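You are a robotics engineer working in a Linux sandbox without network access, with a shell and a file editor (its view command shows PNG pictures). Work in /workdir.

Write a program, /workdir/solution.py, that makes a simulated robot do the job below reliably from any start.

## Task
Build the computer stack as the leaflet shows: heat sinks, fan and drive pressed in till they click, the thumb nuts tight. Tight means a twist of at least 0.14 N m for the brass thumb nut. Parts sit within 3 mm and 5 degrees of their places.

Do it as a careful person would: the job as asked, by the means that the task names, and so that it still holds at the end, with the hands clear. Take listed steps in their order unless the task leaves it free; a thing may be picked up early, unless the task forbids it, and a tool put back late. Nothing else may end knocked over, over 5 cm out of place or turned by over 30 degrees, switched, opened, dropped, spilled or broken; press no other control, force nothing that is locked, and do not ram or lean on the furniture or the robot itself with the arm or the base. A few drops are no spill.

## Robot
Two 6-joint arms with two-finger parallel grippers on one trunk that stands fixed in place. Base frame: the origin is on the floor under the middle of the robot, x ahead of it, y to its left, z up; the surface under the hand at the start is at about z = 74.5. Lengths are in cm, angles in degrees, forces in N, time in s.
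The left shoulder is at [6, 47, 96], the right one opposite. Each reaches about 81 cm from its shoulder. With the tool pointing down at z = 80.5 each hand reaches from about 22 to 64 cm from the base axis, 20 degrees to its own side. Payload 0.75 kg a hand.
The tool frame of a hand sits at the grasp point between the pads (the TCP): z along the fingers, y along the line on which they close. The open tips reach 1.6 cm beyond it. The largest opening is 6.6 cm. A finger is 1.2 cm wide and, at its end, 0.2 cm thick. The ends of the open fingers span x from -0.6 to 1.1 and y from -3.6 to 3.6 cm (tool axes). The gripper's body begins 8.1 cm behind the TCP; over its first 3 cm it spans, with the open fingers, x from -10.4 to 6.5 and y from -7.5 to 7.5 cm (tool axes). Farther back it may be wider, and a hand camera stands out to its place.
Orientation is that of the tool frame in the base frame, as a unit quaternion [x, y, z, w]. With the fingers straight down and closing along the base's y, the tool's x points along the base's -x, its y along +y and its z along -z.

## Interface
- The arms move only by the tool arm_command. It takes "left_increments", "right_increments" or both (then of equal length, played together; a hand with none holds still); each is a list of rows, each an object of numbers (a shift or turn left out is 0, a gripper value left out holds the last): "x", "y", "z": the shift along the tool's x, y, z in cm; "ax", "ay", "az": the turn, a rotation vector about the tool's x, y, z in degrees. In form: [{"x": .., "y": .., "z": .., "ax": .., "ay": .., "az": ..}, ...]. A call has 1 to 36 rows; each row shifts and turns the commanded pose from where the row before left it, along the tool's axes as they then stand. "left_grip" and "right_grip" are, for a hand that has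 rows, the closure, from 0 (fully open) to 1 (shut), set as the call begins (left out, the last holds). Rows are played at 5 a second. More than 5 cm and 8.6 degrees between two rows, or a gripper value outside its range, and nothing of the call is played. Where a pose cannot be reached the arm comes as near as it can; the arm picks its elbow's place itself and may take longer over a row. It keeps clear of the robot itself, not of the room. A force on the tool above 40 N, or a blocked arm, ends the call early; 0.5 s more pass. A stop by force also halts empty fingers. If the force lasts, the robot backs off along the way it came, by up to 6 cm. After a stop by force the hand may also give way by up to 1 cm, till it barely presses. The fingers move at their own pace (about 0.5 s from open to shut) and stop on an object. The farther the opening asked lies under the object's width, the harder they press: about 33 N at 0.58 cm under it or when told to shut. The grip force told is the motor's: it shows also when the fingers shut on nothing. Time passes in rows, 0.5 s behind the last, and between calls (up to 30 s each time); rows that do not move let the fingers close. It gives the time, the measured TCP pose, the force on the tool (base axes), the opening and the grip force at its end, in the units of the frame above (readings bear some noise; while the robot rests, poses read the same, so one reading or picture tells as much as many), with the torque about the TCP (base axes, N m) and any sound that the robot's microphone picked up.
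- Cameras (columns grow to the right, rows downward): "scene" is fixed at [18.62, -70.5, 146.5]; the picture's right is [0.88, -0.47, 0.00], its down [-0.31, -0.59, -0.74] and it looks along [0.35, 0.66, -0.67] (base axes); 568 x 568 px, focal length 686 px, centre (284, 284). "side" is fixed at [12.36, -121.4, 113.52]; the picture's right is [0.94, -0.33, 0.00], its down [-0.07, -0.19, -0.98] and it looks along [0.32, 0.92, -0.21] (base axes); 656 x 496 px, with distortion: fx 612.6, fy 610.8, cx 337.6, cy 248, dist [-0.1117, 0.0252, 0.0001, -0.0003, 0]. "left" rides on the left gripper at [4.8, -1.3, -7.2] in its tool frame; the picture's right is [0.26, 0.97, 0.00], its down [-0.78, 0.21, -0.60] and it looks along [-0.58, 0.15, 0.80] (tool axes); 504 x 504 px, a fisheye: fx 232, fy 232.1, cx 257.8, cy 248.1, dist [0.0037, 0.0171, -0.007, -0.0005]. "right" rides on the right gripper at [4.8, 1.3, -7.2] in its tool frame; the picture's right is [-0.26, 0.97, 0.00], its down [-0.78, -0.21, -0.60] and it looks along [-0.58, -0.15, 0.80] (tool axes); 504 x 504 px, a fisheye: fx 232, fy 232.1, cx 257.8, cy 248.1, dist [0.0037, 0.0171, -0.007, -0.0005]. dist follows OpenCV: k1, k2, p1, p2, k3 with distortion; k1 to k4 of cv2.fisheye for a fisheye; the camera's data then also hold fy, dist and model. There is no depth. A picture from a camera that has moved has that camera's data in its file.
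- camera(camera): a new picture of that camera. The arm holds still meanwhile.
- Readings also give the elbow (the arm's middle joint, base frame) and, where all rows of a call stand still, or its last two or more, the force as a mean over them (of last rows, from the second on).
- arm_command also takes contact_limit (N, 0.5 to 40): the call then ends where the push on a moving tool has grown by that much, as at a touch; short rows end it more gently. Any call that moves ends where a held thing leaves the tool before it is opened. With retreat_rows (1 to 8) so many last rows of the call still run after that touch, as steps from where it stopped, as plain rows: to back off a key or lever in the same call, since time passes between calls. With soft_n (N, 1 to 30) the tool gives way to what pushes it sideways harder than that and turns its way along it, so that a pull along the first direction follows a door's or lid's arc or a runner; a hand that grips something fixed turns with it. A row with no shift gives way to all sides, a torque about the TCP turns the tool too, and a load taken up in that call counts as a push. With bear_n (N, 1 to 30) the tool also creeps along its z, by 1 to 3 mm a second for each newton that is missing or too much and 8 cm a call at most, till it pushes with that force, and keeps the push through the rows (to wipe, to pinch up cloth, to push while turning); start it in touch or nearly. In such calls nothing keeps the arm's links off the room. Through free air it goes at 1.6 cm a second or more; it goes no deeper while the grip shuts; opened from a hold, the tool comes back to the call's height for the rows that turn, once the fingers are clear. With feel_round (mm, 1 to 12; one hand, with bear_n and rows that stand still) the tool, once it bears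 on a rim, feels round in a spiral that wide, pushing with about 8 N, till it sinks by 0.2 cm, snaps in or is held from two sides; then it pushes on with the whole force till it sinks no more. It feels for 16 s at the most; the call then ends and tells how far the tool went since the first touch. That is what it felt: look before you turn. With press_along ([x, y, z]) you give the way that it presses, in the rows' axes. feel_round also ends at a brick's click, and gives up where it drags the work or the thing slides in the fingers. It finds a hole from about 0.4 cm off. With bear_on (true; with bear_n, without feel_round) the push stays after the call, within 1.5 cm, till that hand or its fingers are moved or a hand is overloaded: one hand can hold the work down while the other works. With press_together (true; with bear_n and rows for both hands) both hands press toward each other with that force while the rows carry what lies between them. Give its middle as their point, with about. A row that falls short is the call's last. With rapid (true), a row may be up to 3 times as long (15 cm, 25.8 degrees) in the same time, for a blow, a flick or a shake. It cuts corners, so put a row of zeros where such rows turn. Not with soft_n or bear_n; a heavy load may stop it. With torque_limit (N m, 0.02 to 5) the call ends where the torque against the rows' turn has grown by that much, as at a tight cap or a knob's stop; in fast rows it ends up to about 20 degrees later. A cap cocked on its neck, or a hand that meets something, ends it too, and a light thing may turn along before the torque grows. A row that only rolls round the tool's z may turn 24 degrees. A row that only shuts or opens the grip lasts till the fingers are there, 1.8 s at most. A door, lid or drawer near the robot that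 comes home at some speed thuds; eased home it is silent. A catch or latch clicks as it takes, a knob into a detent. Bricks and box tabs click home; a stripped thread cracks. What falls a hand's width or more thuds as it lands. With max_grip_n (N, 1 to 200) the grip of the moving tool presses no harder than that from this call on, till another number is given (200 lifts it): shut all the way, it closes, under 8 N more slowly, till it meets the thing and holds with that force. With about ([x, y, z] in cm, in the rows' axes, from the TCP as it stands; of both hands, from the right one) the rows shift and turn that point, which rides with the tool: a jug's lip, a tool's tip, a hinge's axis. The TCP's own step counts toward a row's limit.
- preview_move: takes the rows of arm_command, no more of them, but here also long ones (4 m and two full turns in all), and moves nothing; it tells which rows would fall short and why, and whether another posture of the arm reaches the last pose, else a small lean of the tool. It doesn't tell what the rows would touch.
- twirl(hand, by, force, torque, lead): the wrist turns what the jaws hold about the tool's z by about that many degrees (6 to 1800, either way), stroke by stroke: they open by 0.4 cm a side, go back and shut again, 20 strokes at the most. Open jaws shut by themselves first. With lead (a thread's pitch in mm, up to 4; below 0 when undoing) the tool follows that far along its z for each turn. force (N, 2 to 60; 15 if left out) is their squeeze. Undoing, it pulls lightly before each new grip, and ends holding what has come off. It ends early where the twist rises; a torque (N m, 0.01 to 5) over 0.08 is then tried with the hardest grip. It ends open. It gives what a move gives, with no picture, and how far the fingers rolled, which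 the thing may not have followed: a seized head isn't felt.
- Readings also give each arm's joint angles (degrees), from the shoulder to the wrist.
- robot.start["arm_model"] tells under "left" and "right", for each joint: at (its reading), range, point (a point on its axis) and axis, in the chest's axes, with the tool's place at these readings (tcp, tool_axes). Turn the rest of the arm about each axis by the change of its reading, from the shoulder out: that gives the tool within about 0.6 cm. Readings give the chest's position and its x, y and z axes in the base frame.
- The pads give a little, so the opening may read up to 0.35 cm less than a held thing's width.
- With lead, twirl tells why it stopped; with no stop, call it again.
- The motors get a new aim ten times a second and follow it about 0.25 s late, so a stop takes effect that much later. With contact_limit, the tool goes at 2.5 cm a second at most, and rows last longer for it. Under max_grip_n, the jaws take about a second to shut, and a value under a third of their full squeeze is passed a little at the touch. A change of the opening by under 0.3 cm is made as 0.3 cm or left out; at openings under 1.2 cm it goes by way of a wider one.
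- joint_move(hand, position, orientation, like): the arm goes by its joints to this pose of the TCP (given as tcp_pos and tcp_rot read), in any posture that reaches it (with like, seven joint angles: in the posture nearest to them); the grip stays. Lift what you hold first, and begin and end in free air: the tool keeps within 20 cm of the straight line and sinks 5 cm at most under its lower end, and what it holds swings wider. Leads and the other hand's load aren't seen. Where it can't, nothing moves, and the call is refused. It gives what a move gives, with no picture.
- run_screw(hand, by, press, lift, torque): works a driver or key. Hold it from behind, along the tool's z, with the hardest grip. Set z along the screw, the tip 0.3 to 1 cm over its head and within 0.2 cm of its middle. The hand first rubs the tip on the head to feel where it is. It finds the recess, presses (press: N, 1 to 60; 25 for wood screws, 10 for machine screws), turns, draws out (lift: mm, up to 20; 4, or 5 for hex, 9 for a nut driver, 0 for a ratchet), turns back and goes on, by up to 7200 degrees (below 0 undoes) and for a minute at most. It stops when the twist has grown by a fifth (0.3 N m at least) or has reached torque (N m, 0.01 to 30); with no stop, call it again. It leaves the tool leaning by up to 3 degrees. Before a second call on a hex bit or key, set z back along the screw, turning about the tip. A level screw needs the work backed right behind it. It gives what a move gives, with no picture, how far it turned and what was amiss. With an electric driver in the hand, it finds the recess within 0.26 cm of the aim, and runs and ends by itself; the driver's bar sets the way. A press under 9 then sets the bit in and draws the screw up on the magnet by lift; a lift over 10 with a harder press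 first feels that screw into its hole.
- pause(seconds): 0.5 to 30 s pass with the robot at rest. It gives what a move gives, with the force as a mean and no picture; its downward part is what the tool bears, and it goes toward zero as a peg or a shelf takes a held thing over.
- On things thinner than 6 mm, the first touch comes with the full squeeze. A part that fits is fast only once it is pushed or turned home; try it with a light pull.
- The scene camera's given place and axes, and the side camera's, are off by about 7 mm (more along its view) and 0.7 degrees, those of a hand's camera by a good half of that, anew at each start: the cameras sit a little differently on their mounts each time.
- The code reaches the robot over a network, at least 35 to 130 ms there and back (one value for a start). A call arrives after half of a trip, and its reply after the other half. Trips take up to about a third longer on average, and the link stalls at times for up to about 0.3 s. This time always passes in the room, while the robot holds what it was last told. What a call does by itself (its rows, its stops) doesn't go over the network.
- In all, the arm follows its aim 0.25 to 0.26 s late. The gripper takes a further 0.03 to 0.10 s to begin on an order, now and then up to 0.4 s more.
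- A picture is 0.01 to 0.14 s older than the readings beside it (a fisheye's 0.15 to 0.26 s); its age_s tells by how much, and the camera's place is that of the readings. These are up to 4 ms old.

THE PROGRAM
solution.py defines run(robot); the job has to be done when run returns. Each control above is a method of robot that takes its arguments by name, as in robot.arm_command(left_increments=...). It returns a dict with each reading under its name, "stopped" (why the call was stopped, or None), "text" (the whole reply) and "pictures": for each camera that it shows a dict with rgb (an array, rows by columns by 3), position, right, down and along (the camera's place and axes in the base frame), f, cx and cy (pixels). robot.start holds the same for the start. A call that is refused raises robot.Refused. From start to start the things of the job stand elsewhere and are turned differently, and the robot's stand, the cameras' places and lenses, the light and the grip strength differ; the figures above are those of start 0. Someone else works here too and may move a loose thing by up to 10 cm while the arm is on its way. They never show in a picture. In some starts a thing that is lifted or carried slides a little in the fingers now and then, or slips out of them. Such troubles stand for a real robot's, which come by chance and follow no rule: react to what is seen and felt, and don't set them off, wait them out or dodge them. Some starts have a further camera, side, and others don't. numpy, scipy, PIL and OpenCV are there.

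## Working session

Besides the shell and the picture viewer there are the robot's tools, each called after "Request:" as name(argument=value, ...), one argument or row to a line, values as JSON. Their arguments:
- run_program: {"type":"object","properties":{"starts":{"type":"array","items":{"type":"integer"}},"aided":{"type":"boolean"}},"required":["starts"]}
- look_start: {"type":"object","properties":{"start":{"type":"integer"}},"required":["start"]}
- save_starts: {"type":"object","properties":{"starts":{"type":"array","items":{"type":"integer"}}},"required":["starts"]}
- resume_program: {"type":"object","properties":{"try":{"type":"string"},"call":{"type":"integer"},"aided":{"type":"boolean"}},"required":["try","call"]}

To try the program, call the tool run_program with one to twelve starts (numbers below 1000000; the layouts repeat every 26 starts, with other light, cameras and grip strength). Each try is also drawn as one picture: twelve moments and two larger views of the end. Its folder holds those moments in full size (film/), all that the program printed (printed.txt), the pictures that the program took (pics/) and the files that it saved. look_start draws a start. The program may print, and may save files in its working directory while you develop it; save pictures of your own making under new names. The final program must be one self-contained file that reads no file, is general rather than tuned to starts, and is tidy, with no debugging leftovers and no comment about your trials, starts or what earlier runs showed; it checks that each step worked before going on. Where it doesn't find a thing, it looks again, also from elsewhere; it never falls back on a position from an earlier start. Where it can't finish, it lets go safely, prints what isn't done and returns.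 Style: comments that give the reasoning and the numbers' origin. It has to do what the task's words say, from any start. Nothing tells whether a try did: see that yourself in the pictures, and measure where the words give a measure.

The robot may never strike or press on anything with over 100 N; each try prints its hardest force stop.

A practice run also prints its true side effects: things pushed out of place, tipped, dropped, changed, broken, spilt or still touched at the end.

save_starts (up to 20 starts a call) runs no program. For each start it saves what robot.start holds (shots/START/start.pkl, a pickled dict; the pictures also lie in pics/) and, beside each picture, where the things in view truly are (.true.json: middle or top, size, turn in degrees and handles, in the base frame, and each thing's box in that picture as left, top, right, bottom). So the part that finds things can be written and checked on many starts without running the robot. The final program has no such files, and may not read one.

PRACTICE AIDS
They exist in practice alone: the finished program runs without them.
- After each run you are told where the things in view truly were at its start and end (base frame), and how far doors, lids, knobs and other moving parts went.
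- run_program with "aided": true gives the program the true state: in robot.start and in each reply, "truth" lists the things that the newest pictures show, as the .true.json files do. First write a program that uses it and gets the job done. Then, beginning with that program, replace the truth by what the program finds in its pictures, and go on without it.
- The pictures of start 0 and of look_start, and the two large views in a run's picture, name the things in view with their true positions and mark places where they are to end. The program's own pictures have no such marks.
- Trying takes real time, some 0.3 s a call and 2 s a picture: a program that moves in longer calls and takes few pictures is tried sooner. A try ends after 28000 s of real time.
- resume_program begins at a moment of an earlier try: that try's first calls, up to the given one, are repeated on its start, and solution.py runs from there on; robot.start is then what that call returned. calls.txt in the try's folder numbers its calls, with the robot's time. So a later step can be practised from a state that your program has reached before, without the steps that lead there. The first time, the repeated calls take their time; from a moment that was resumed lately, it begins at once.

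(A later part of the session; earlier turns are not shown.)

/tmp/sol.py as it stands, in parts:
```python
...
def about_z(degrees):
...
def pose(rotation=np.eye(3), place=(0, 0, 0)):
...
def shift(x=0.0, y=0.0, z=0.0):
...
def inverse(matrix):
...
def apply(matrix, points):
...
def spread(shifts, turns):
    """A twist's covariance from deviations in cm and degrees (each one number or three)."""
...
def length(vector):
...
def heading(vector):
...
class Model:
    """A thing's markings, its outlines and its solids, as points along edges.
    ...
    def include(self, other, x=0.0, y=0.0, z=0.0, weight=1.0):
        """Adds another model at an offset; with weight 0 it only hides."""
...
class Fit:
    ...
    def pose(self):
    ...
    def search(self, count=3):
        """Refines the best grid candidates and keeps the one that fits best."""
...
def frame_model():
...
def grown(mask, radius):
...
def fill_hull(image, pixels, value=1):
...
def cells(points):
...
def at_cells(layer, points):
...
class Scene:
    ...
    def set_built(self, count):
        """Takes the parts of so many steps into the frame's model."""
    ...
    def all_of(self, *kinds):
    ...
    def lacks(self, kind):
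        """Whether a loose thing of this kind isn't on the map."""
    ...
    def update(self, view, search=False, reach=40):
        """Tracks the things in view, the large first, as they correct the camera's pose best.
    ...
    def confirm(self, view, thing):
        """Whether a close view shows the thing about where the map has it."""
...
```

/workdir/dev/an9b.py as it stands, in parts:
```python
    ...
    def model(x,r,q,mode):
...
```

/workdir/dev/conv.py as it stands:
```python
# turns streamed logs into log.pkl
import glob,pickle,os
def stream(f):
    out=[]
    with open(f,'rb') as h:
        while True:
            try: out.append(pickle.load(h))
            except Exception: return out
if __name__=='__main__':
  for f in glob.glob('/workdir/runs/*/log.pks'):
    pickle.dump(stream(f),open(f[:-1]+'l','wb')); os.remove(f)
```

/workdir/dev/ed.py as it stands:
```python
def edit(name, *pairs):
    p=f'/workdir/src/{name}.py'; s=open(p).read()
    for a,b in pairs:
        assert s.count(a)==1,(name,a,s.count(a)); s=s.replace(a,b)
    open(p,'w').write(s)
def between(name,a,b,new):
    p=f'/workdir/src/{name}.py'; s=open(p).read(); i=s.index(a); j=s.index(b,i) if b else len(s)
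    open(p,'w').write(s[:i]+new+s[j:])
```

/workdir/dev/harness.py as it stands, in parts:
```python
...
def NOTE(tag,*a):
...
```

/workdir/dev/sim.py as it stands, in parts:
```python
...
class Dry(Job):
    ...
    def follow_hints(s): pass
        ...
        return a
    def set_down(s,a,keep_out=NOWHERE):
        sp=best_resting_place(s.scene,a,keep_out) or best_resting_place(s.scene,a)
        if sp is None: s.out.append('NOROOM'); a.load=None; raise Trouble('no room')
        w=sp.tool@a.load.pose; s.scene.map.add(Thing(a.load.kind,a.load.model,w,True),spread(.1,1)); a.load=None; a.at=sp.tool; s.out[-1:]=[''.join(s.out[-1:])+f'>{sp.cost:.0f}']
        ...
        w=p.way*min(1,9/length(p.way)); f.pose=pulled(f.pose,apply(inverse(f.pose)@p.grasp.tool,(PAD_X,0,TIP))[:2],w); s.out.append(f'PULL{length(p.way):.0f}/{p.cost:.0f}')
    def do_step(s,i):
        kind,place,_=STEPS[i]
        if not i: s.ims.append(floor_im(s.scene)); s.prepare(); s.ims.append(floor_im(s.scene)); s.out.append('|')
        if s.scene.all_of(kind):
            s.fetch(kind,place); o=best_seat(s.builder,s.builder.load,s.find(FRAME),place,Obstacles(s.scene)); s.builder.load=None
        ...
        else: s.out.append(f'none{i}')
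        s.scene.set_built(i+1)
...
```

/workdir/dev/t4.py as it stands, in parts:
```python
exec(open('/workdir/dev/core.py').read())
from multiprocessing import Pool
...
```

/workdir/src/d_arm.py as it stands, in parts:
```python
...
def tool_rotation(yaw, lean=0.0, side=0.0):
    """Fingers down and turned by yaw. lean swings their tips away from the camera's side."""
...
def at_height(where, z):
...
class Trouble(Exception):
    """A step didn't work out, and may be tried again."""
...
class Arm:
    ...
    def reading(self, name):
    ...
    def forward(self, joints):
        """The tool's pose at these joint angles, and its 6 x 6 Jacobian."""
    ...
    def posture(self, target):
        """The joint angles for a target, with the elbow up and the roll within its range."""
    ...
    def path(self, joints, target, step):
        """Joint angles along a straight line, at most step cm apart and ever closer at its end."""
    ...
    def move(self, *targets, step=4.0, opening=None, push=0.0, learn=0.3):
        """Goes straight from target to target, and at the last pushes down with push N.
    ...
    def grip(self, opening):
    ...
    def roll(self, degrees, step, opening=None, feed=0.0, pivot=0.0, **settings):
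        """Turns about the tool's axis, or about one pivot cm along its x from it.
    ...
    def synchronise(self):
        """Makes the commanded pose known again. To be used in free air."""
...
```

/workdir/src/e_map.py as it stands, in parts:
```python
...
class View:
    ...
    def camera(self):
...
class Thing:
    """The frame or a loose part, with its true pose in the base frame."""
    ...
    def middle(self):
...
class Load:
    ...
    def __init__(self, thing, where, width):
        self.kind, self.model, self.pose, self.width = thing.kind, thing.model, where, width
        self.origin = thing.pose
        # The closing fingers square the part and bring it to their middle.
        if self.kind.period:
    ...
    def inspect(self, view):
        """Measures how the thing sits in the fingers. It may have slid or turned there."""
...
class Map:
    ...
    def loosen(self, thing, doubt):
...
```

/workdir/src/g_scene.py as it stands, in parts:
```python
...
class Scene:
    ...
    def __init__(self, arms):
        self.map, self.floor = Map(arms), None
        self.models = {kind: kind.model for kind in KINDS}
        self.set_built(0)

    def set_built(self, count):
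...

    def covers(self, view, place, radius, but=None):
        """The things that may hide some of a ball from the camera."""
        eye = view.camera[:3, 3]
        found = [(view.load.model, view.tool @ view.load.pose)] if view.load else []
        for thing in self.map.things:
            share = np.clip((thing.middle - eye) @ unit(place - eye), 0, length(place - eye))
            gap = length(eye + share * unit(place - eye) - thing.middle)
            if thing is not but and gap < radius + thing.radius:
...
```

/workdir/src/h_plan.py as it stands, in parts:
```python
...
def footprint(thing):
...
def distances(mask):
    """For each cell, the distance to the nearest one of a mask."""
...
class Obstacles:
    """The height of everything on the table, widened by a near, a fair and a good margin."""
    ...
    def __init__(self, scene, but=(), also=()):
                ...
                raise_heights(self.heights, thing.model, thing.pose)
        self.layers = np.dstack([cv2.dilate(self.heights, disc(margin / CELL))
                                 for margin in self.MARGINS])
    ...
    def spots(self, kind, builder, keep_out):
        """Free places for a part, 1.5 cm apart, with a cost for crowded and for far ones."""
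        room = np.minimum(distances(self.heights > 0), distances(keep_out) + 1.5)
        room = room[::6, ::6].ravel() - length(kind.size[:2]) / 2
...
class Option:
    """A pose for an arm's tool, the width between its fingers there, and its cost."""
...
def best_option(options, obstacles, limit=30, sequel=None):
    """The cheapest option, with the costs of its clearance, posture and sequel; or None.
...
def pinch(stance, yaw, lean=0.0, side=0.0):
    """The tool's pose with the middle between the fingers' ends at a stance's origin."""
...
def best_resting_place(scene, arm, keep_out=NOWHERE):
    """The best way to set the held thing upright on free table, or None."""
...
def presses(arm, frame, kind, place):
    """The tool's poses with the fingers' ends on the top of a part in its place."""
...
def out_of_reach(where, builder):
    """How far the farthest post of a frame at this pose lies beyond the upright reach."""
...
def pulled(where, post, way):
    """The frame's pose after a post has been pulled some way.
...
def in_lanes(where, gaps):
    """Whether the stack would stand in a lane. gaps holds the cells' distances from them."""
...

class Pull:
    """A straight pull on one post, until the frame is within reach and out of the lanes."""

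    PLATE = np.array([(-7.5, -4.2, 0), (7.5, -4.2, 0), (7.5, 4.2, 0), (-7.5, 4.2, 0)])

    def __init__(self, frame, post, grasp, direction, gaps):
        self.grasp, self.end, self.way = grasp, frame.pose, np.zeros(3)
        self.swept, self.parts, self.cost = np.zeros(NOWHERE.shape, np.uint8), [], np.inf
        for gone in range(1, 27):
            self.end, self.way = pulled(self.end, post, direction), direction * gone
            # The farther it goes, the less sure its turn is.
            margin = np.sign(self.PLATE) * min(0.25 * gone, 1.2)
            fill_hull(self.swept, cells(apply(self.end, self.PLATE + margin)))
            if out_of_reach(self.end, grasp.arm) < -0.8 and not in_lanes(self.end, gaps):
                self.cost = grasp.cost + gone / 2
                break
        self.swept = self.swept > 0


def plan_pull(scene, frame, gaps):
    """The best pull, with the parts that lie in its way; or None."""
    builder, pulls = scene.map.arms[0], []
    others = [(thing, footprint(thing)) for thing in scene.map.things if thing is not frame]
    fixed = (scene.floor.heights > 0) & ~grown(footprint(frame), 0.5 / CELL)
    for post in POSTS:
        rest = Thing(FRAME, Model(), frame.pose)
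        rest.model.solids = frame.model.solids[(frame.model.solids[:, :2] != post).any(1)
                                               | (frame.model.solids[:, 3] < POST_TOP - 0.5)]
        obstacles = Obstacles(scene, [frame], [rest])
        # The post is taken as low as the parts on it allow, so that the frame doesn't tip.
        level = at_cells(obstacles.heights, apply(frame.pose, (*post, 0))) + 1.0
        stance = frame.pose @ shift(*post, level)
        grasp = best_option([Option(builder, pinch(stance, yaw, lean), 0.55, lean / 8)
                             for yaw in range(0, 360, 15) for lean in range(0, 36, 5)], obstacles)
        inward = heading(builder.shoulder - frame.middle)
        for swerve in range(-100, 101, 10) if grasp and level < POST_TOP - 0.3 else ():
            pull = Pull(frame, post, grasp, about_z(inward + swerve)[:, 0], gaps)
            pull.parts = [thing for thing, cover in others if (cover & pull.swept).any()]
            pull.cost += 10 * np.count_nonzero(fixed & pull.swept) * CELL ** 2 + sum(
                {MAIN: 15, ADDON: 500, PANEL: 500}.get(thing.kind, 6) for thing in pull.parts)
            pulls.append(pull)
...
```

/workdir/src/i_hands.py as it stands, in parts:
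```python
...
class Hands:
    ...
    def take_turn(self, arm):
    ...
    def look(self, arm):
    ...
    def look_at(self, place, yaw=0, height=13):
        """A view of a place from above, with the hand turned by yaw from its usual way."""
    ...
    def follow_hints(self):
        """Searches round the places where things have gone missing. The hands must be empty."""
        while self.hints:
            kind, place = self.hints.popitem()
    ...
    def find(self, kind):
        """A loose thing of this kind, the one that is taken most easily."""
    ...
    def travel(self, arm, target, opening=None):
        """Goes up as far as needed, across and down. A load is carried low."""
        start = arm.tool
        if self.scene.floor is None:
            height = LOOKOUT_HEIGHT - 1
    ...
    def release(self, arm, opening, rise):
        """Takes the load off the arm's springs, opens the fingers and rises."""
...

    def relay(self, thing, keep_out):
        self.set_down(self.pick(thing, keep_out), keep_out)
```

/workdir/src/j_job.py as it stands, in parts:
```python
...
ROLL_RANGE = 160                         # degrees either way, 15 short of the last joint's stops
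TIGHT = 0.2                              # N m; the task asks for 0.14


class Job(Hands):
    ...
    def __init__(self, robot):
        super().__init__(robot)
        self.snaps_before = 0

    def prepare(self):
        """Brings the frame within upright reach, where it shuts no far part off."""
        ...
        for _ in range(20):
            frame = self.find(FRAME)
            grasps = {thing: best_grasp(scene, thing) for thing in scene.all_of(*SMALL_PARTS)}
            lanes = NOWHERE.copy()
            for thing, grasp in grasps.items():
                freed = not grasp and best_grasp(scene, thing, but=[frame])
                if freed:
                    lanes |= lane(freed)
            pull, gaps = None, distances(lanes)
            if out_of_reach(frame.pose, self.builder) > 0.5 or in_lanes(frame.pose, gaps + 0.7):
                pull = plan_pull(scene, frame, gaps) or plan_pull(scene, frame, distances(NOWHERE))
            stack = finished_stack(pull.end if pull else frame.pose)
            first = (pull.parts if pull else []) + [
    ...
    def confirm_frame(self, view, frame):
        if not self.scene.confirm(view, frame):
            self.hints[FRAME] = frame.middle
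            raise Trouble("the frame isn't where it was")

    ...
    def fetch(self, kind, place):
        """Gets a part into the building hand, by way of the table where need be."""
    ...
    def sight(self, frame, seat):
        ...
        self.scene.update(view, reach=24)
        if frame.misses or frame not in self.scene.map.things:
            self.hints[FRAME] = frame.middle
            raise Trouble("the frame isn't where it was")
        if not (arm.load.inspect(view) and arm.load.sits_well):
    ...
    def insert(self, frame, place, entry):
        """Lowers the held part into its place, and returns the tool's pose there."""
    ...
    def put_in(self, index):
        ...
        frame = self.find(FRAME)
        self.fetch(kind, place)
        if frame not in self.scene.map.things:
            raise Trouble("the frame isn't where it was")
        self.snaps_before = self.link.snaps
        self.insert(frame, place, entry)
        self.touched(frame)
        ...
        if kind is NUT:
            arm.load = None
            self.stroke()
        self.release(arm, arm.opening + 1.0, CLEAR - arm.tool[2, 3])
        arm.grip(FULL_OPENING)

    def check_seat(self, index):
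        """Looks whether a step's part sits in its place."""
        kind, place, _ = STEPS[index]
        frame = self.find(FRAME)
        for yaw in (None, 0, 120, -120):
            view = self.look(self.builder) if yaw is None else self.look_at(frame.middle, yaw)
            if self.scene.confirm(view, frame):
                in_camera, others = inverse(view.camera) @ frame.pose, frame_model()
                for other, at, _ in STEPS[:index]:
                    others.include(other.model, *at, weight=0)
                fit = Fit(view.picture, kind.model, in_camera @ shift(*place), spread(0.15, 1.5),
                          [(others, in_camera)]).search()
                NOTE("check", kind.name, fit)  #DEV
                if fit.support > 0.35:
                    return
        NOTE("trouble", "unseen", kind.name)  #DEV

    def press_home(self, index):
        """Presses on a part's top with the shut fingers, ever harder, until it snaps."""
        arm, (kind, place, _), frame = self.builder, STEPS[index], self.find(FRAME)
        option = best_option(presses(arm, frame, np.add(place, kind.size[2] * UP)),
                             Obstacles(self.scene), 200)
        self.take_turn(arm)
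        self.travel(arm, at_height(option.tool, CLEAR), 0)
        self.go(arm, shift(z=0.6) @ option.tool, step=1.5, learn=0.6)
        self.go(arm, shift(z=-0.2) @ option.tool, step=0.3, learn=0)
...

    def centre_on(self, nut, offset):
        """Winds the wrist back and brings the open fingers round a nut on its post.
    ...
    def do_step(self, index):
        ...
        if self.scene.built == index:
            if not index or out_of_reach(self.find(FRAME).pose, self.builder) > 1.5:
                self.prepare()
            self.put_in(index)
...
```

```bash
cd /workdir && python dev/conv.py >/dev/null 2>&1; for r in 38 40 45; do echo == $r; grep -E "gap (roll|tighten)" runs/021_start$r/notes.txt | cut -c1-110 | head -20; done; cat runs/025_start45/printed.txt | cut -c1-200
```

```text
== 38
571 t942 gap roll [44.33 11.63 83.71] -159.50 0.04 1.78
584 t972 gap roll [44.03 11.88 83.5 ] -159.10 0.10 1.75
592 t986 gap roll [44.12 11.9  83.75] -159.60 0.01 1.75
598 t999 gap roll [44.41 12.1  83.38] -159.30 0.06 1.78
606 t1013 gap roll [44.34 12.23 83.29] -159.30 0.03 1.75
610 t1025 gap roll [44.41 12.43 83.23] -159.10 0.05 1.78
618 t1039 gap roll [44.42 12.58 83.17] 24.30 -0.19 1.75
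626 t1053 gap tighten False [44.28 13.1  83.19] 134.40 -0.02 1.75
670 t1148 gap roll [33.97  8.36 83.6 ] -159.40 0.09 1.78
683 t1177 gap roll [33.86  8.44 83.62] -159.40 0.02 1.75
688 t1190 gap roll [33.75  8.41 83.58] -159.70 -0.02 1.78
693 t1204 gap roll [33.78  8.63 83.4 ] -159.50 0.01 1.78
699 t1218 gap roll [33.76  8.53 83.39] -159.60 0.06 1.75
705 t1231 gap roll [33.63  8.9  83.22] -159.20 0.02 1.78
709 t1240 gap roll [33.89  9.01 83.19] 17.40 -0.22 1.75
715 t1248 gap tighten False [33.66  9.52 83.11] 160.10 -0.20 1.78
758 t1332 gap roll [45.8   8.23 83.72] -159.70 0.02 1.75
771 t1363 gap roll [45.77  8.58 83.49] -159.60 0.06 1.78
779 t1377 gap roll [45.89  8.63 83.58] -159.10 0.04 1.75
785 t1392 gap roll [45.75  8.85 83.57] -159.60 -0.02 1.75
== 40
571 t970 gap roll [41.05  2.96 83.15] -159.60 0.03 1.73
584 t999 gap roll [40.76  3.15 83.6 ] -159.50 0.00 1.79
592 t1013 gap roll [40.74  3.15 83.51] -159.60 0.04 1.77
597 t1026 gap roll [40.95  3.13 83.56] -159.40 0.02 1.75
604 t1039 gap roll [41.04  3.29 83.38] -159.20 0.06 1.79
608 t1049 gap roll [41.13  3.39 83.3 ] -159.20 0.03 1.75
612 t1058 gap roll [41.23  3.28 83.26] 45.40 -0.08 1.77
620 t1074 gap tighten True [40.8   3.44 83.39] 115.90 0.12 1.79
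628 t1083 gap roll [40.67  3.3  83.3 ] 157.90 -0.16 1.77
636 t1096 gap tighten True [40.1   3.29 82.98] 116.70 0.11 1.79
644 t1106 gap roll [40.27  3.03 83.24] 158.20 -0.11 1.79
652 t1120 gap tighten True [39.59  2.88 83.11] 117.00 0.19 1.79
660 t1129 gap roll [40.08  2.92 83.09] 153.90 -0.19 1.77
668 t1143 gap tighten True [39.66  3.13 83.3 ] 116.90 0.05 1.77
673 t1148 gap roll [39.53  2.97 83.34] 154.10 -0.19 1.77
681 t1164 gap tighten True [39.27  3.5  83.38] 117.00 0.13 1.77
689 t1172 gap roll [38.92  3.4  83.14] 138.40 -0.04 1.77
697 t1185 gap tighten False [38.42  3.81 83.  ] 134.90 0.02 1.77
775 t1374 gap roll [41.63 14.18 83.55] -159.70 0.00 1.77
788 t1405 gap roll [41.54 14.26 83.57] -159.40 0.08 1.77
== 45
563 t943 gap roll [41.99 23.39 83.64] -159.50 0.00 1.77
578 t974 gap roll [42.08 23.36 83.76] -159.90 0.03 1.79
584 t987 gap roll [42.03 23.5  83.65] -159.80 0.00 1.79
590 t999 gap roll [42.09 23.4  83.6 ] -159.70 0.00 1.77
596 t1013 gap roll [42.03 23.62 83.38] -159.80 0.05 1.79
601 t1024 gap roll [42.13 23.72 83.28] -159.80 -0.02 1.77
608 t1036 gap roll [42.15 23.72 83.35] 30.20 -0.11 1.77
614 t1049 gap tighten True [42.2  24.42 83.41] 116.30 0.18 1.77
619 t1056 gap roll [41.58 22.79 83.16] 95.40 0.03 0.00
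627 t1069 gap tighten False [42.37 25.48 83.29] 135.90 0.01 0.00
632 t1076 gap roll [42.78 25.4  83.15] 114.10 -0.01 0.00
640 t1089 gap tighten True [42.15 25.05 83.39] 114.70 -0.02 0.00
645 t1098 gap roll [42.17 24.32 83.11] -159.90 -0.05 0.00
653 t1115 gap roll [42.23 25.3  82.9 ] -159.40 0.00 0.00
661 t1130 gap roll [42.15 24.51 83.04] -160.10 0.00 0.00
669 t1145 gap roll [42.08 24.24 83.09] -159.50 -0.05 0.00
714 t1260 gap roll [45.46 25.13 83.43] 142.80 -0.01 1.79
719 t1272 gap tighten True [45.64 25.57 83.23] 117.20 0.23 1.74
725 t1280 gap roll [45.54 25.01 83.27] 146.00 -0.16 1.77
731 t1293 gap tighten True [45.74 25.37 83.4 ] 117.60 0.17 1.74
free 90                tot 0 yaw 9.0 Tz 0.1 w 1.77 j 69.8 at [0.2  0.01 2.33] [42.8, 23.5, 81.8] 
slow                   tot 36 yaw -27.0 Tz 0.21 w 1.77 j 120.9 at [ 0.36 -0.01  2.23] [42.7, 23.6, 81.8] 
slow                   tot 39 yaw -30.0 Tz 0.18 w 1.74 j 121.3 at [0.38 0.01 2.16] [42.8, 23.5, 81.8] 
slow                   tot 39 yaw -30.0 Tz 0.16 w 1.74 j 120.8 at [ 0.28 -0.04  2.11] [42.8, 23.5, 81.8] 
slow                   tot 40 yaw -31.0 Tz 0.2 w 1.74 j 121.6 at [ 0.36 -0.04  2.15] [42.9, 23.4, 81.8] 
40/s                   tot 40 yaw -31.0 Tz 0.13 w 1.74 j 121.3 at [0.31 0.04 2.29] [42.9, 23.4, 81.8] 
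40/s                   tot 42 yaw -33.0 Tz 0.08 w 1.77 j 121.4 at [ 0.34 -0.03  2.2 ] [42.9, 23.5, 81.8] 
40/s                   tot 42 yaw -33.0 Tz 0.22 w 1.77 j 120.8 at [0.3  0.01 2.23] [42.8, 23.5, 81.8] 
100/s                  tot 42 yaw -33.0 Tz 0.14 w 1.77 j 120.4 at [ 0.38 -0.07  2.17] [42.7, 23.5, 81.8] 
100/s                  tot 42 yaw -33.0 Tz 0.13 w 1.77 j 120.9 at [0.32 0.04 2.18] [42.8, 23.6, 81.8] 
100/s                  tot 42 yaw -33.0 Tz 0.17 w 1.77 j 121.4 at [0.32 0.06 2.23] [42.7, 23.6, 81.8] 
low 40/s               tot 43 yaw -34.0 Tz 0.07 w 1.77 j 121.4 at [ 0.27 -0.07  1.92] [42.6, 23.6, 81.8] 
low 40/s               tot 44 yaw -35.0 Tz 0.13 w 1.77 j 120.5 at [ 0.32 -0.13  1.88] [42.6, 23.7, 81.8] 
high 40/s              tot 45 yaw -36.0 Tz 0.11 w 1.77 j 120.8 at [ 0.34 -0.06  2.53] [42.6, 23.6, 81.8] 
high 40/s              tot 45 yaw -36.0 Tz 0.12 w 1.77 j 120.9 at [0.27 0.02 2.55] [42.6, 23.6, 81.8] 
wide 40/s              tot 45 yaw -36.0 Tz 0.06 w 1.77 j 120.7 at [0.25 0.01 2.2 ] [42.6, 23.7, 81.8] 
wide 40/s              tot 45 yaw -36.0 Tz 0.09 w 1.77 j 120.6 at [0.34 0.02 2.14] [42.5, 23.7, 81.8] 
fingers rolled: 8.0 strokes: 2 stopped: the twist at the wrist rose to the torque asked for
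twirl                  tot 45 yaw -36.0 Tz -0.05 w 2.89 j 142.7 at [ 0.35 -0.04  2.13] [42.4, 23.8, 81.8] STOP
fingers rolled: 80.0 strokes: 2 stopped: the grip shut on nothing
twirl                  tot 45 yaw -36.0 Tz -0.03 w 0.0 j 49.2 at [0.39 0.01 2.18] [41.8, 23.4, 81.8] STOP
fingers rolled: 104.0 strokes: 2 stopped: the grip shut on nothing
twirl                  tot 46 yaw -37.0 Tz 0.0 w 0.0 j 106.4 at [0.35 0.02 2.21] [40.5, 23.9, 81.8] STOP
calls 858 sim 1360 real 249 cpu 4 mem 183
```

```bash
cd /workdir && for r in 30 38 40 41 42 44 46 47 49; do echo -n "$r: "; grep -E "check nut" runs/021_start$r/notes.txt | awk '{print $6}' | sort -n | awk '{a[NR]=$1} END{print NR, a[1],a[2],a[3],a[4],a[int(NR/4)],a[int(NR/2)]}'; done; grep -hE "check nut" runs/021_start{38,40,41,42}/notes.txt | awk '$6<0.4' | head -20
```

```text
30: 40 0.58 0.62 0.63 0.63 0.65 0.69
38: 32 0.44 0.50 0.56 0.56 0.62 0.67
40: 46 0.08 0.22 0.49 0.49 0.61 0.69
41: 36 0.54 0.55 0.57 0.57 0.63 0.69
42: 32 0.47 0.48 0.50 0.54 0.62 0.73
44: 0      
46: 16 0.00 0.01 0.06 0.12 0.12 0.66
47: 0      
49: 0      
639 t1099 check nut sup 0.08 exp 34 sur 2 [-0.27  0.08  0.04][-0. -0. -0.]
655 t1123 check nut sup 0.22 exp 40 sur 7 [-0.51 -0.19  0.01][ 0. -0.  0.]
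```

```bash
cd /workdir && cp -r src /tmp/src_025 && cat > /tmp/e1.py <<'EOF'
import sys; sys.path.insert(0,'/workdir/dev')
from ed import *
# ---- j_job
edit('j_job',
('''TIGHT = 0.2                              # N m; the task asks for 0.14
''','''TIGHT = 0.14 + 0.04                      # N m: the task's twist and the wrist's friction
NUT_OPENING = 2.9                        # leaves 0.5 cm on either side of a nut
'''),
('''        self.snaps_before = 0

''','''        self.snaps_before, self.nut_is_down = 0, False

'''),
('''            if out_of_reach(frame.pose, self.builder) > 0.5 or in_lanes(frame.pose, gaps + 0.7):
                pull = plan_pull(scene, frame, gaps) or plan_pull(scene, frame, distances(NOWHERE))
''','''            if out_of_reach(frame.pose, self.builder) > 0 or in_lanes(frame.pose, gaps + 0.7):
                pull = plan_pull(scene, frame, gaps)
'''),
('''        if not self.scene.confirm(view, frame):
            self.hints[FRAME] = frame.middle
''','''        if not self.scene.confirm(view, frame):
'''),
('''        if frame.misses or frame not in self.scene.map.things:
            self.hints[FRAME] = frame.middle
''','''        if frame.misses or frame not in self.scene.map.things:
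'''),
('''        frame = self.find(FRAME)
        self.fetch(kind, place)
        if frame not in self.scene.map.things:
            raise Trouble("the frame isn't where it was")
        self.snaps_before = self.link.snaps
''','''        self.fetch(kind, place)
        frame = self.find(FRAME)
        self.take_turn(arm)
        self.snaps_before, self.nut_is_down = self.link.snaps, False
'''),
('''            arm.load = None
            self.stroke()
        self.release(arm, arm.opening + 1.0, CLEAR - arm.tool[2, 3])
''','''            arm.load = None
            self.stroke()
        self.release(arm, max(arm.opening + 1.0, NUT_OPENING * (kind is NUT)),
                     CLEAR - arm.tool[2, 3])
'''),
('''        """Presses on a part's top with the shut fingers, ever harder, until it snaps."""
        arm, (kind, place, _), frame = self.builder, STEPS[index], self.find(FRAME)
        option = best_option(presses(arm, frame, np.add(place, kind.size[2] * UP)),
                             Obstacles(self.scene), 200)
        self.take_turn(arm)
        self.travel(arm, at_height(option.tool, CLEAR), 0)
''','''        """Presses on a part's top with the fingers' ends, ever harder, until it snaps."""
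        arm, (kind, place, _), frame = self.builder, STEPS[index], self.find(FRAME)
        option = best_option(presses(arm, frame, kind, place), Obstacles(self.scene), 200)
        if option is None:
            raise Trouble(f"the {kind.name} can't be reached to press it")
        self.take_turn(arm)
        self.travel(arm, at_height(option.tool, CLEAR), option.opening)
'''),
('''            if not index or out_of_reach(self.find(FRAME).pose, self.builder) > 1.5:
''','''            if not index or out_of_reach(self.find(FRAME).pose, self.builder) > 1.0:
'''))
between('j_job','    def check_seat(','    def press_home(','''    def check_seat(self, index):
        """Looks whether a step's part sits in its place. If not, it is sought again."""
        kind, place, _ = STEPS[index]
        frame = self.find(FRAME)
        for yaw in (None, 0, 120, -120):
            if yaw is None:
                view = self.look(self.builder)
                if not self.scene.confirm(view, frame):
                    continue
            else:
                view = self.look_at(frame.middle, yaw)
                self.confirm_frame(view, frame)
            in_camera, others = inverse(view.camera) @ frame.pose, frame_model()
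            for other, at, _ in STEPS[:index]:
                others.include(other.model, *at, weight=0)
            fit = Fit(view.picture, kind.model, in_camera @ shift(*place), spread(0.15, 1.5),
                      [(others, in_camera)]).search()
            NOTE("check", kind.name, fit)  #DEV
            if fit.support > 0.35:
                return
        self.scene.set_built(index)
        self.hints[kind] = frame.middle
        raise Trouble(f"the {kind.name} isn't in its place")

''')
between('j_job','    def centre_on(','    def do_step(','''    def take_nut(self, nut, offset):
        """Winds the wrist back and shuts the fingers on a nut that is on its post.

        The nut comes to lie offset cm from the wrist's axis. Returns where it is.
        """
        arm = self.builder
        arm.move(arm.tool, learn=0)
        arm.roll(arm.reading("joint angles")[-1] - ROLL_RANGE, 23, opening=NUT_OPENING)
        view = self.look(arm)
        fit = Fit(view.picture, NUT.model, inverse(view.camera) @ shift(*nut),
                  spread([0.2, 0.2, 0.1], 0.5)).search()
        NOTE("check", "nut", fit)  #DEV
        if fit.support < 0.33:
            raise Trouble("the thumb nut isn't between the fingers")
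        nut = (view.camera @ fit.pose)[:3, 3]
        # The fingers' ends stay midway between the panel and the nut's top.
        rotation = tool_rotation(heading(arm.tool[:3, 0]) + 180)
        tool = pose(rotation, nut + (0.55 + TIP) * UP - offset * rotation[:, 0])
        for _ in range(4):
            if length((arm.tool - tool)[:3, 3] * (1, 1, 0.7)) < 0.11:
                break
            arm.move(tool, step=0.7, learn=0.3)
        NOTE("centred", nut, apply(inverse(arm.tool), nut))  #DEV
        arm.grip(0)
        self.check_nut_held()
        return nut

    def check_nut_held(self):
        if self.builder.opening < NUT.size[0] - 0.4:
            raise Trouble("the thumb nut slipped out of the fingers")

    def stroke(self):
        """Turns the nut as far as the wrist goes. Returns whether it ran freely all the way."""
        arm = self.builder
        done = arm.roll(arm.reading("joint angles")[-1] + ROLL_RANGE, 20, feed=0.1,
                        torque_limit=0.1)
        NOTE("gap", "roll", arm.tool[:3, 3], arm.reading("joint angles")[-1], arm.reading("wrist_torque")[2], arm.opening)  #DEV
        return done

    def wrench(self):
        """Turns on by 40 degrees about the pads' middle. Returns the highest twist read."""
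        arm, twists = self.builder, []
        for _ in range(4):
            arm.roll(10, 5, pivot=PAD_X)
            self.check_nut_held()
            twists.append(arm.reading("wrist_torque")[2])
        NOTE("gap", "wrench", np.array(twists), arm.tool[:3, 3], arm.opening)  #DEV
        return max(twists)

    def turn_home(self, nut):
        """Runs a nut down in long strokes, and tightens it in short ones.

        The fingers slip on the knurl at 0.15 to 0.3 N m, by the grip's strength, so they can't
        strip the thread. Each new hold winds it a little tighter, whereas a longer slip would
        roll the nut out of them.
        """
        twists = []
        for _ in range(20):
            if not self.nut_is_down:
                # A stroke takes the nut 0.45 mm down its thread.
                nut = self.take_nut(nut, 0.06) - 0.045 * UP
                self.nut_is_down, twists = not self.stroke(), []
                self.check_nut_held()
                continue
            nut = self.take_nut(nut, PAD_X)
            twists.append(self.wrench())
            if np.count_nonzero(np.array(twists) > TIGHT) >= 4:
                return
            self.nut_is_down = len(twists) < 2 or max(twists[-2:]) > TIGHT - 0.06
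        raise Trouble("the thumb nut doesn't get tight")

    def screw_down(self, index):
        arm, frame = self.builder, self.find(FRAME)
        nut = apply(frame.pose, STEPS[index][1]) + 0.25 * UP * (not self.nut_is_down)
        self.take_turn(arm)
        wound = arm.posture(pose(DOWN, nut + (0.55 + TIP) * UP))
        wound[5] = ROLL_RANGE * DEG
        tool = arm.forward(wound)[0]
        self.travel(arm, at_height(tool, CLEAR), NUT_OPENING)
        self.go(arm, shift(z=1.0) @ tool, step=1.0, learn=0.6)
        try:
            self.turn_home(nut)
        finally:
            self.release(arm, NUT_OPENING, CLEAR - arm.tool[2, 3])
            self.scene.map.loosen(frame, NUDGE)
            arm.synchronise()
            arm.grip(FULL_OPENING)

''')
# ---- g_scene
edit('g_scene',
('''        self.models = {kind: kind.model for kind in KINDS}
''','''        self.models = {kind: kind.model for kind in KINDS}
        self.frame_was = None   # its middle, as it was last known
'''),
('''    def covers(self, view, place''','''    def frame_is_lost(self):
        return self.frame_was is not None and self.lacks(FRAME)

    def covers(self, view, place'''),
('''        eye = view.camera[:3, 3]
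        for thing in sorted(self.map.things, key=lambda thing: -thing.radius):
''','''        eye = view.camera[:3, 3]
        for frame in self.all_of(FRAME):
            self.frame_was = frame.middle
        for thing in sorted(self.map.things, key=lambda thing: -thing.radius):
'''))
# ---- i_hands
edit('i_hands',
('''        """Searches round the places where things have gone missing. The hands must be empty."""
''','''        """Searches round the places where things have gone missing."""
        if self.scene.frame_is_lost():
            self.hints[FRAME] = self.scene.frame_was
'''),
('''        """Goes up as far as needed, across and down. A load is carried low."""
        start = arm.tool
''','''        """Goes up as far as needed, across and down. A load is kept, and carried low."""
        start, opening = arm.tool, None if arm.load else opening
'''))
between('i_hands','    def set_down(','    def relay(','''    def resting_place(self, arm, keep_out):
        """The best place for the held thing, or None if it has to go back where it came from."""
        if self.scene.frame_is_lost():
            self.follow_hints()
            self.take_turn(arm)
        # A long board couldn't be taken by its edges again from the bare table.
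        if arm.load.kind in (ADDON, PANEL):
            return None
        return best_resting_place(self.scene, arm, keep_out) or best_resting_place(self.scene, arm)

    def set_down(self, arm, keep_out=NOWHERE):
        """Stands the held thing on free table where the building arm can take it."""
        scene, load, seen = self.scene, arm.load, None
        self.take_turn(arm)
        for _ in range(3):
            spot = self.resting_place(arm, keep_out)
            tool = spot.tool if spot else load.origin.pose @ inverse(load.pose)
            place = tool @ load.pose
            if seen is not None and length((place - seen)[:3, 3]) < 3:
                break
            self.travel(arm, shift(z=3.6) @ tool)
            view, seen = self.look(arm), place
            load.inspect(view)
            scene.update(view, search=True, reach=24)
        NOTE("rest", arm.hand, load.kind.name, place[:3, 3], spot and spot.cost)  #DEV
        self.travel(arm, shift(z=3.6) @ tool)
        self.go(arm, shift(z=0.6) @ tool, step=1.5, learn=0.6)
        self.go(arm, shift(z=-0.05) @ tool, step=0.3, learn=0)
        where = self.release(arm, arm.opening + PLAY, 3.5)
        if spot:
            upright = pose(about_z(heading(where[:3, 0])), (*where[:2, 3], TABLE))
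            scene.map.add(Thing(load.kind, load.model, upright, True),
                          spread([0.4, 0.4, 0.02], [0.2, 0.2, 6]))
        else:
            scene.map.add(load.origin, spread([0.4, 0.4, 0.1], [1, 1, 4]))

''')
edit('e_map',('''        self.origin = thing.pose
''','''        self.origin = thing   # as it lay before it was taken
'''))
# ---- h_plan
edit('h_plan',
('''        self.layers = np.dstack([cv2.dilate''','''        # A lost frame may have been moved by 10 cm, and reaches 9 cm from its middle.
        self.unsure = NOWHERE
        if scene.frame_is_lost():
            self.unsure = np.linalg.norm(GRID - scene.frame_was[:2], axis=-1) < 19
        self.layers = np.dstack([cv2.dilate'''),
('''distances(self.heights > 0), distances(keep_out) + 1.5)''','''distances((self.heights > 0) | self.unsure), distances(keep_out) + 1.5)'''))
between('h_plan','class Pull:',None,'''class Pull:
    """A straight pull on one post: its way, the frame's pose at its end and the table swept."""

    PLATE = np.array([(-7.5, -4.2, 0), (7.5, -4.2, 0), (7.5, 4.2, 0), (-7.5, 4.2, 0)])

    def __init__(self, grasp, way, end, swept, cost):
        self.grasp, self.way, self.end, self.swept = grasp, way, end, swept > 0
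        self.cost, self.parts = grasp.cost + length(way) / 2 + cost, []


def pulls_along(frame, post, grasp, direction, gaps):
    """The pull in one direction that brings the frame within reach and out of the lanes.

    While it is out of reach, one that leaves it in a lane will also do, and at worst
    a short one that brings it nearer and turns it for the next.
    """
    end, swept = frame.pose, np.zeros(NOWHERE.shape, np.uint8)
    too_far = out_of_reach(end, grasp.arm) > 0
    for gone in range(1, 35):
        end = pulled(end, post, direction)
        # The farther it goes, the less sure its turn is.
        margin = np.sign(Pull.PLATE) * min(0.25 * gone, 1.2)
        fill_hull(swept, cells(apply(end, Pull.PLATE + margin)))
        beyond = out_of_reach(end, grasp.arm) + 1.5
        if beyond < 0 and not in_lanes(end, gaps):
            yield Pull(grasp, direction * gone, end, swept, 0)
            return
        if too_far and (beyond < 0 or gone == 7):
            yield Pull(grasp, direction * gone, end, swept, 100 + 10 * max(beyond, 0))
            too_far = beyond >= 0


def post_grasp(scene, frame, post):
    """The best grasp of a post, as low as the parts on it allow, so that the frame doesn't tip."""
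    rest = Thing(FRAME, Model(), frame.pose)
    rest.model.solids = frame.model.solids[(frame.model.solids[:, :2] != post).any(1)
                                           | (frame.model.solids[:, 3] < POST_TOP - 0.5)]
    obstacles = Obstacles(scene, [frame], [rest])
    level = min(at_cells(obstacles.heights, apply(frame.pose, (*post, 0))) + 1.0, POST_TOP - 0.3)
    capped = any(kind is NUT and place[:2] == post for kind, place, _ in STEPS[:scene.built])
    return best_option([Option(scene.map.arms[0], pinch(frame.pose @ shift(*post, level), yaw, lean),
                               NUT.size[0] if capped else 0.55, lean / 8)
                        for yaw in range(0, 360, 15) for lean in range(0, 36, 5)], obstacles)


def plan_pull(scene, frame, gaps):
    """The best pull, with the parts that lie in its way; or None."""
    others = [(thing, footprint(thing)) for thing in scene.map.things if thing is not frame]
    fixed = (scene.floor.heights > 0) & ~grown(footprint(frame), 0.5 / CELL)
    inward, best = heading(scene.map.arms[0].shoulder - frame.middle), None
    for post in POSTS:
        grasp = post_grasp(scene, frame, post)
        for swerve in range(-104, 105, 8) if grasp else ():
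            for pull in pulls_along(frame, post, grasp, about_z(inward + swerve)[:, 0], gaps):
                pull.parts = [thing for thing, cover in others if (cover & pull.swept).any()]
                pull.cost += 10 * np.count_nonzero(fixed & pull.swept) * CELL ** 2 + sum(
                    {MAIN: 15, ADDON: np.inf, PANEL: np.inf}.get(thing.kind, 6)
                    for thing in pull.parts)
                if pull.cost < (best.cost if best else np.inf):
                    best = pull
    return best
''')
EOF
python /tmp/e1.py && cat dev/sim.py; ls /tmp/maps | head -30; cat dev/t4.py | head -40
```

```text
# kinematic dry run of the planning on saved maps (/tmp/maps)
exec(open('/workdir/dev/core.py').read())
from multiprocessing import Pool
class Dry(Job):
    def __init__(s,name):
        st=pickle.load(open(f'/tmp/maps/{name}.pkl','rb')); r=Replay(name); r.Refused=KeyError
        super().__init__(r); s.out=[]; sc=s.scene; K={k.name:k for k in KINDS}; s.ims=[]
        for n,p,o,m,b in st['things']: sc.map.add(Thing(K[n],sc.models[K[n]],p,o),spread(.1,1))
        sc.floor=Floor.__new__(Floor); sc.floor.__dict__.update(st['floor'])
        class A(Arm):
            tool=property(lambda a:a.at); opening=property(lambda a:a.w)
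        for a in s.arms: a.__class__=A; a.at=pose(DOWN,PARKING[a.hand]); a.w=6.6
    def follow_hints(s): pass
    def survey(s): raise KeyError
    def pick(s,t,keep_out=NOWHERE,place=None):
        g=s.plan_grasp(t,keep_out,place); a=g.arm; a.at,a.w=g.tool,g.width-.15
        a.load=Load(t,inverse(g.tool)@t.pose,a.w); s.scene.map.remove(t); lean=angle_between(g.tool[:3,2],-UP)
        if g.cost>3 or lean>5: s.out.append(f"{a.hand[0]}{t.kind.name[:2]}{lean:.0f}/{g.cost:.0f}")
        return a
    def set_down(s,a,keep_out=NOWHERE):
        sp=best_resting_place(s.scene,a,keep_out) or best_resting_place(s.scene,a)
        if sp is None: s.out.append('NOROOM'); a.load=None; raise Trouble('no room')
        w=sp.tool@a.load.pose; s.scene.map.add(Thing(a.load.kind,a.load.model,w,True),spread(.1,1)); a.load=None; a.at=sp.tool; s.out[-1:]=[''.join(s.out[-1:])+f'>{sp.cost:.0f}']
    def pull(s,f,p):
        w=p.way*min(1,9/length(p.way)); f.pose=pulled(f.pose,apply(inverse(f.pose)@p.grasp.tool,(PAD_X,0,TIP))[:2],w); s.out.append(f'PULL{length(p.way):.0f}/{p.cost:.0f}')
    def do_step(s,i):
        kind,place,_=STEPS[i]
        if not i: s.ims.append(floor_im(s.scene)); s.prepare(); s.ims.append(floor_im(s.scene)); s.out.append('|')
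        if s.scene.all_of(kind):
            s.fetch(kind,place); o=best_seat(s.builder,s.builder.load,s.find(FRAME),place,Obstacles(s.scene)); s.builder.load=None
            if o is None or o.cost>25: s.out.append(f'SEAT{i}:{o and round(o.cost)}')
        else: s.out.append(f'none{i}')
        s.scene.set_built(i+1)
_print=print
def print(*a,**k): pass
def one(name):
    d=Dry(name); t0=time.time()
    for i in range(len(STEPS)):
        if not d.attempt(i): d.out.append(f'FAIL{i}'+str([t.middle[:2].round(0) for t in d.scene.all_of(STEPS[i][0])][:1])); d.scene.set_built(i+1)
    _print(name,'%.0fs'%(time.time()-t0),' '.join(d.out),flush=True)
    return label(np.hstack([i[30:,60:] for i in d.ims[:2]]),name)
if __name__=='__main__' and 'NOMAIN' not in globals():
  names=sys.argv[1:] or sorted(os.path.basename(f)[:-4] for f in glob.glob('/tmp/maps/*.pkl'))
  with Pool(2) as p: grid(p.map(one,names,1),3)
013_start17.pkl
013_start2.pkl
013_start21.pkl
019_start26.pkl
019_start27.pkl
019_start29.pkl
019_start30.pkl
019_start31.pkl
019_start32.pkl
019_start33.pkl
019_start35.pkl
019_start36.pkl
019_start37.pkl
exec(open('/workdir/dev/core.py').read())
from multiprocessing import Pool
def one(run):
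    r=Replay(run); V=r.survey()
    t0=time.time(); sc=Scene(r.arms.values()); TRACE.clear(); sc.take_in(V)
    os.makedirs('/tmp/maps',exist_ok=True)
    pickle.dump(dict(arms=[{k:getattr(a,k) for k in('offsets','mount','tint')} for a in sc.map.arms],things=[(t.kind.name,t.pose,t.on_table,t.misses,t.setbacks) for t in sc.map.things],cov=sc.map.covariance,floor=sc.floor.__dict__),open(f'/tmp/maps/{run}.pkl','wb'))
    new=[(float(round(a[2].support+a[3],2)),a[1][:7]) for a in TRACE if a[0]=='new' and a[1] not in('frame','main board','add-on board','top panel') and a[2].support>.55 and a[3]>.6]
    print(run,'%.0fs'%(time.time()-t0),compare(sc.map.things,r.truth),sorted((round(float(a[2]),2),a[1][:7]) for a in TRACE if a[0]=='ring' and a[2]<.6 and a[1] not in('frame','main board','add-on board','top panel')),flush=True); return label(floor_im(sc),run)
with Pool(2) as p: grid(p.map(one,[os.path.basename(a) for a in sys.argv[1:] if os.path.exists(a+'/log.pkl')],1),5)
```

```bash
cd /workdir && python - <<'EOF'
import pickle,glob,os
for r in sorted(glob.glob('runs/021_*'))+['runs/020_start43','runs/020_start48']:
    S=pickle.load(open(r+'/states.pkl','rb')); open('/tmp/maps/'+os.path.basename(r)+'.pkl','wb').write(S[min(S)])
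EOF
sed -i 's/if not d.attempt(i):/if not d.attempt("",d.do_step,i):/' dev/sim.py && time python dev/sim.py 2>&1 | cut -c1-260
```

```text
013_start17 34s PULL7/4 | rla0/6>1 rlo0/6>1 rlo32/9>2 rlo44/11>3 rfa0/7>2 rdr0/6>1 rsh0/6>1 rsh0/6>1 lsh26/9>2 rsh10/12>2 rth0/6>0 rth0/6>2 rth0/6>2 rth0/6>2
013_start2 34s ldr32/10>2 PULL3/2 | rlo0/6>0 llo22/8>1 rsh0/6>2 lsh20/8>2 rsh28/9>1 rth38/10>2 rth50/29>2
013_start21 23s PULL4/2 | rsm0/6>2 llo8/7 rlo14/8>2 llo26/9>2 ldr20/8>2 rsh0/6>1 rsh0/6>1 rsh0/6>1 rsh14/8>2 rth32/9>2 rth32/10>1
019_start26 49s >1>0 PULL19/11 PULL10/5 | rla0/6>1 rsm0/6>2 lsm0/5 SEAT2:46 rlo8/7>3 llo20/8>2 rlo32/9>2 llo44/11>2 rdr0/6>0 rsh0/6>2 rsh0/6>2 rsh0/6>2 rth0/6>1 rth0/6>2 rth0/6>2
019_start27 56s >2>0>2 PULL21/13 PULL12/6 PULL3/2 | rsm14/8>3 rlo0/7>2 rlo0/7>1 llo8/7 rlo44/11>4 rsh0/7>1 lsh20/8>1 rth26/9>2
019_start29 56s >1>1 PULL17/9 PULL5/3 | llo26/9>2 rsh0/6>1 lsh10/7 lsh32/9>2 rth0/6>1
019_start30 29s PULL11/11 | lma16/6 rsm8/7>2 rlo8/7>2 rlo10/7>2 llo14/8>1 none8 rsh8/7>2 rsh8/7>2 rsh8/7>2 rth0/6>0 rth26/9>1
019_start32 40s PULL16/8 PULL4/2 | lma9/1 rla0/6>1 rsm0/6>2 lsm0/5 SEAT2:46 rlo0/6>0 llo26/9>1 rlo32/9>2 rsh8/7>2 lsh10/7>1 rsh32/13>3 rth0/6>1 rth8/7>2 lth44/12>2
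019_start31 68s >1>1>1 PULL14/8 PULL4/2 | rsm8/7>2 rlo10/7>1 llo20/8>1 rlo20/8>1 rsh0/6>1 rsh32/9>1 rsh44/13>2 rth0/6>1 rth0/6>0 rth0/6>1 rth0/6>0
019_start33 32s lsh26/9>2 PULL7/4 | lma16/2 rlo0/6>0 rlo1/6>1 rsh0/6>1 lsh32/9>2 lto5/4 rth0/6>2 rth0/6>1 rth0/7>2 rth20/8>2
019_start36 17s | rsm38/12>2 rlo26/9>2 rsh8/7>2 lsh32/9>1 lth8/7>0 rth10/7>2
019_start35 31s >1 PULL9/5 | rsm0/6>1 rlo0/6>1 rlo0/6>1 rlo38/10>3 rfa44/11>2 rsh0/6>1 rsh2/6>1 rsh0/7>2 rsh26/9>2 rth0/6>1
019_start37 32s PULL3/2 | lma31/2 rla0/6>1 rsm0/6>2 rlo0/6>1 rlo26/9>2 rlo32/9>2 rlo32/9>2 none8 ldr26/9>1 rsh0/6>0 rsh0/6>1 lsh20/8>1 rth0/6>1 rth0/6>2 rth0/6>1 rth10/7>1
020_start43 32s PULL7/4 | rla0/6>1 rlo0/6>1 rlo32/9>2 rlo44/11>3 rfa0/7>2 rdr0/6>1 rsh0/6>1 rsh0/6>1 lsh26/9>2 rsh8/11>2 rth0/6>0 rth0/6>2 rth0/6>2 rth0/6>2
020_start48 31s PULL7/4 | lma11/1 rsm0/7>1 rlo0/7>2 rlo0/7>2 llo8/7 rlo10/7>1 ldr50/13>2 rsh0/6>2 rsh26/9>2 none13 rth0/6>0 rth0/6>1
021_start30 31s PULL11/9 | lma19/4 rsm8/7>2 rlo8/7>2 rlo10/7>2 llo14/8>1 none8 rsh8/7>2 rsh8/7>2 rsh8/7>2 rth0/6>0 rth26/9>1
021_start38 41s >1 PULL9/5 | lma8/3 lla20/8>2 rlo0/6>1 llo20/8>1 rsh0/6>1 rsh0/6>1 lsh8/7 rth0/6>1 rth0/6>1 rth0/6>2
021_start39 43s >1 PULL9/7 | rla44/12>3 rsm26/9>2 rlo0/6>1 rlo0/6>1 rlo2/6>2 llo32/9>2 lfa44/18>3 rsh0/6>1 rsh0/6>2 rsh0/6>1 rsh38/10>3 rth10/7>1 rth14/7>2 none18
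021_start40 23s | lma34/2 rla0/6>1 rsm0/6>1 rlo0/6>2 rlo20/8>1 rlo26/9>2 lfa20/8>2 rsh0/6>1 rsh2/6>2 rsh10/9>3 rth0/6>1 rth0/6>1
021_start41 24s lth20/8>1 | lla8/7 rlo0/6>1 rlo0/6>1 rlo0/6>1 llo14/7>1 rsh0/6>1 lsh26/9>1 rth44/12>2
021_start42 51s lma5/4>26>1 PULL20/11 PULL11/6 | rla8/7>2 rlo0/6>2 rlo0/6>3 rlo0/6>2 rlo8/7>1 rsh0/6>0 rsh14/7>2 rsh10/8>3 rth0/6>1
021_start44 54s >2>2 PULL27/69 PULL18/61 PULL8/43 | lma13/2 rla0/8>4 rsm0/7>3 rlo0/7>2 rlo0/7>2 rlo8/8>3 rsh0/6>1 rsh0/6>1 rsh2/6>2 rsh0/6>2 rth0/6>1 rth0/6>3 rth0/6>1 none18
021_start45 16s | lma17/1 rsm0/6>1 rlo0/6>1 rlo10/7>1 rlo8/7>2 none9 rsh0/6>1 FAIL13[array([54., -7.])] rth0/6>0 rth0/6>1
021_start47 22s PULL4/2 | rsm0/6>2 llo8/7 rlo14/8>2 llo26/9>2 ldr20/8>2 rsh0/6>1 rsh0/6>1 rsh0/6>1 rsh20/8>2 rth32/9>2 rth32/10>1
021_start49 18s | rsm0/6>1 rlo0/6>2 llo14/8>1 llo20/8>1 rfa0/6>1 rdr0/6>1 rsh0/6>1 rsh20/8>2 rth26/9>1
021_start46 82s >4>3 rla0/8>3 PULL22/12>3 PULL14/7 PULL4/2 | rsm44/11>3 rlo0/6>2 rlo0/6>1 llo14/8>2 rlo32/10>3 rsh0/6>0 rsh0/6>1 rsh0/6>1 rsh32/11>3 rth0/6>0 rth0/6>1 rth20/8>2
real	8m32.490s
user	16m6.943s
sys	0m2.223s
```

```bash
cd /workdir && python dev/sim.py 021_start44 021_start46 | cut -c1-100; grep -E "prepare|pulled|trouble" runs/021_start44/notes.txt | head -20 | cut -c1-200
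```

```text
021_start44 60s >2>2 PULL27/69 PULL18/61 PULL8/43 | lma13/2 rla0/8>4 rsm0/7>3 rlo0/7>2 rlo0/7>2 rlo8
021_start46 83s >4>3 rla0/8>3 PULL22/12>3 PULL14/7 PULL4/2 | rsm44/11>3 rlo0/6>2 rlo0/6>1 llo14/8>2 
32 t49 prepare (array([-25.97,   1.18,   0.  ]), np.float64(61.70491449695507)) ['drive', 'long spacer', 'long spacer'] False 16.04
49 t109 prepare (array([-23.07,   9.63,   0.  ]), np.float64(1079.409361068847)) ['add-on board', 'top panel', 'long spacer', 'long spacer'] False 16.22
59 t129 trouble there is no room to set the add-on board down
59 t129 trouble there is no room to set the add-on board down
59 t129 trouble there is no room to set the add-on board down
59 t129 trouble there is no room to set the add-on board down
59 t129 trouble there is no room to set the add-on board down
59 t129 trouble there is no room to set the add-on board down
59 t129 trouble there is no room to set the add-on board down
59 t129 trouble there is no room to set the add-on board down
59 t129 trouble there is no room to set the add-on board down
59 t129 trouble there is no room to set the add-on board down
59 t129 trouble there is no room to set the add-on board down
59 t129 trouble there is no room to set the add-on board down
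59 t129 trouble there is no room to set the add-on board down
59 t129 trouble there is no room to set the add-on board down
59 t129 trouble there is no room to set the add-on board down
59 t129 trouble there is no room to set the add-on board down
59 t129 trouble there is no room to set the add-on board down
59 t129 trouble there is no room to set the add-on board down
```

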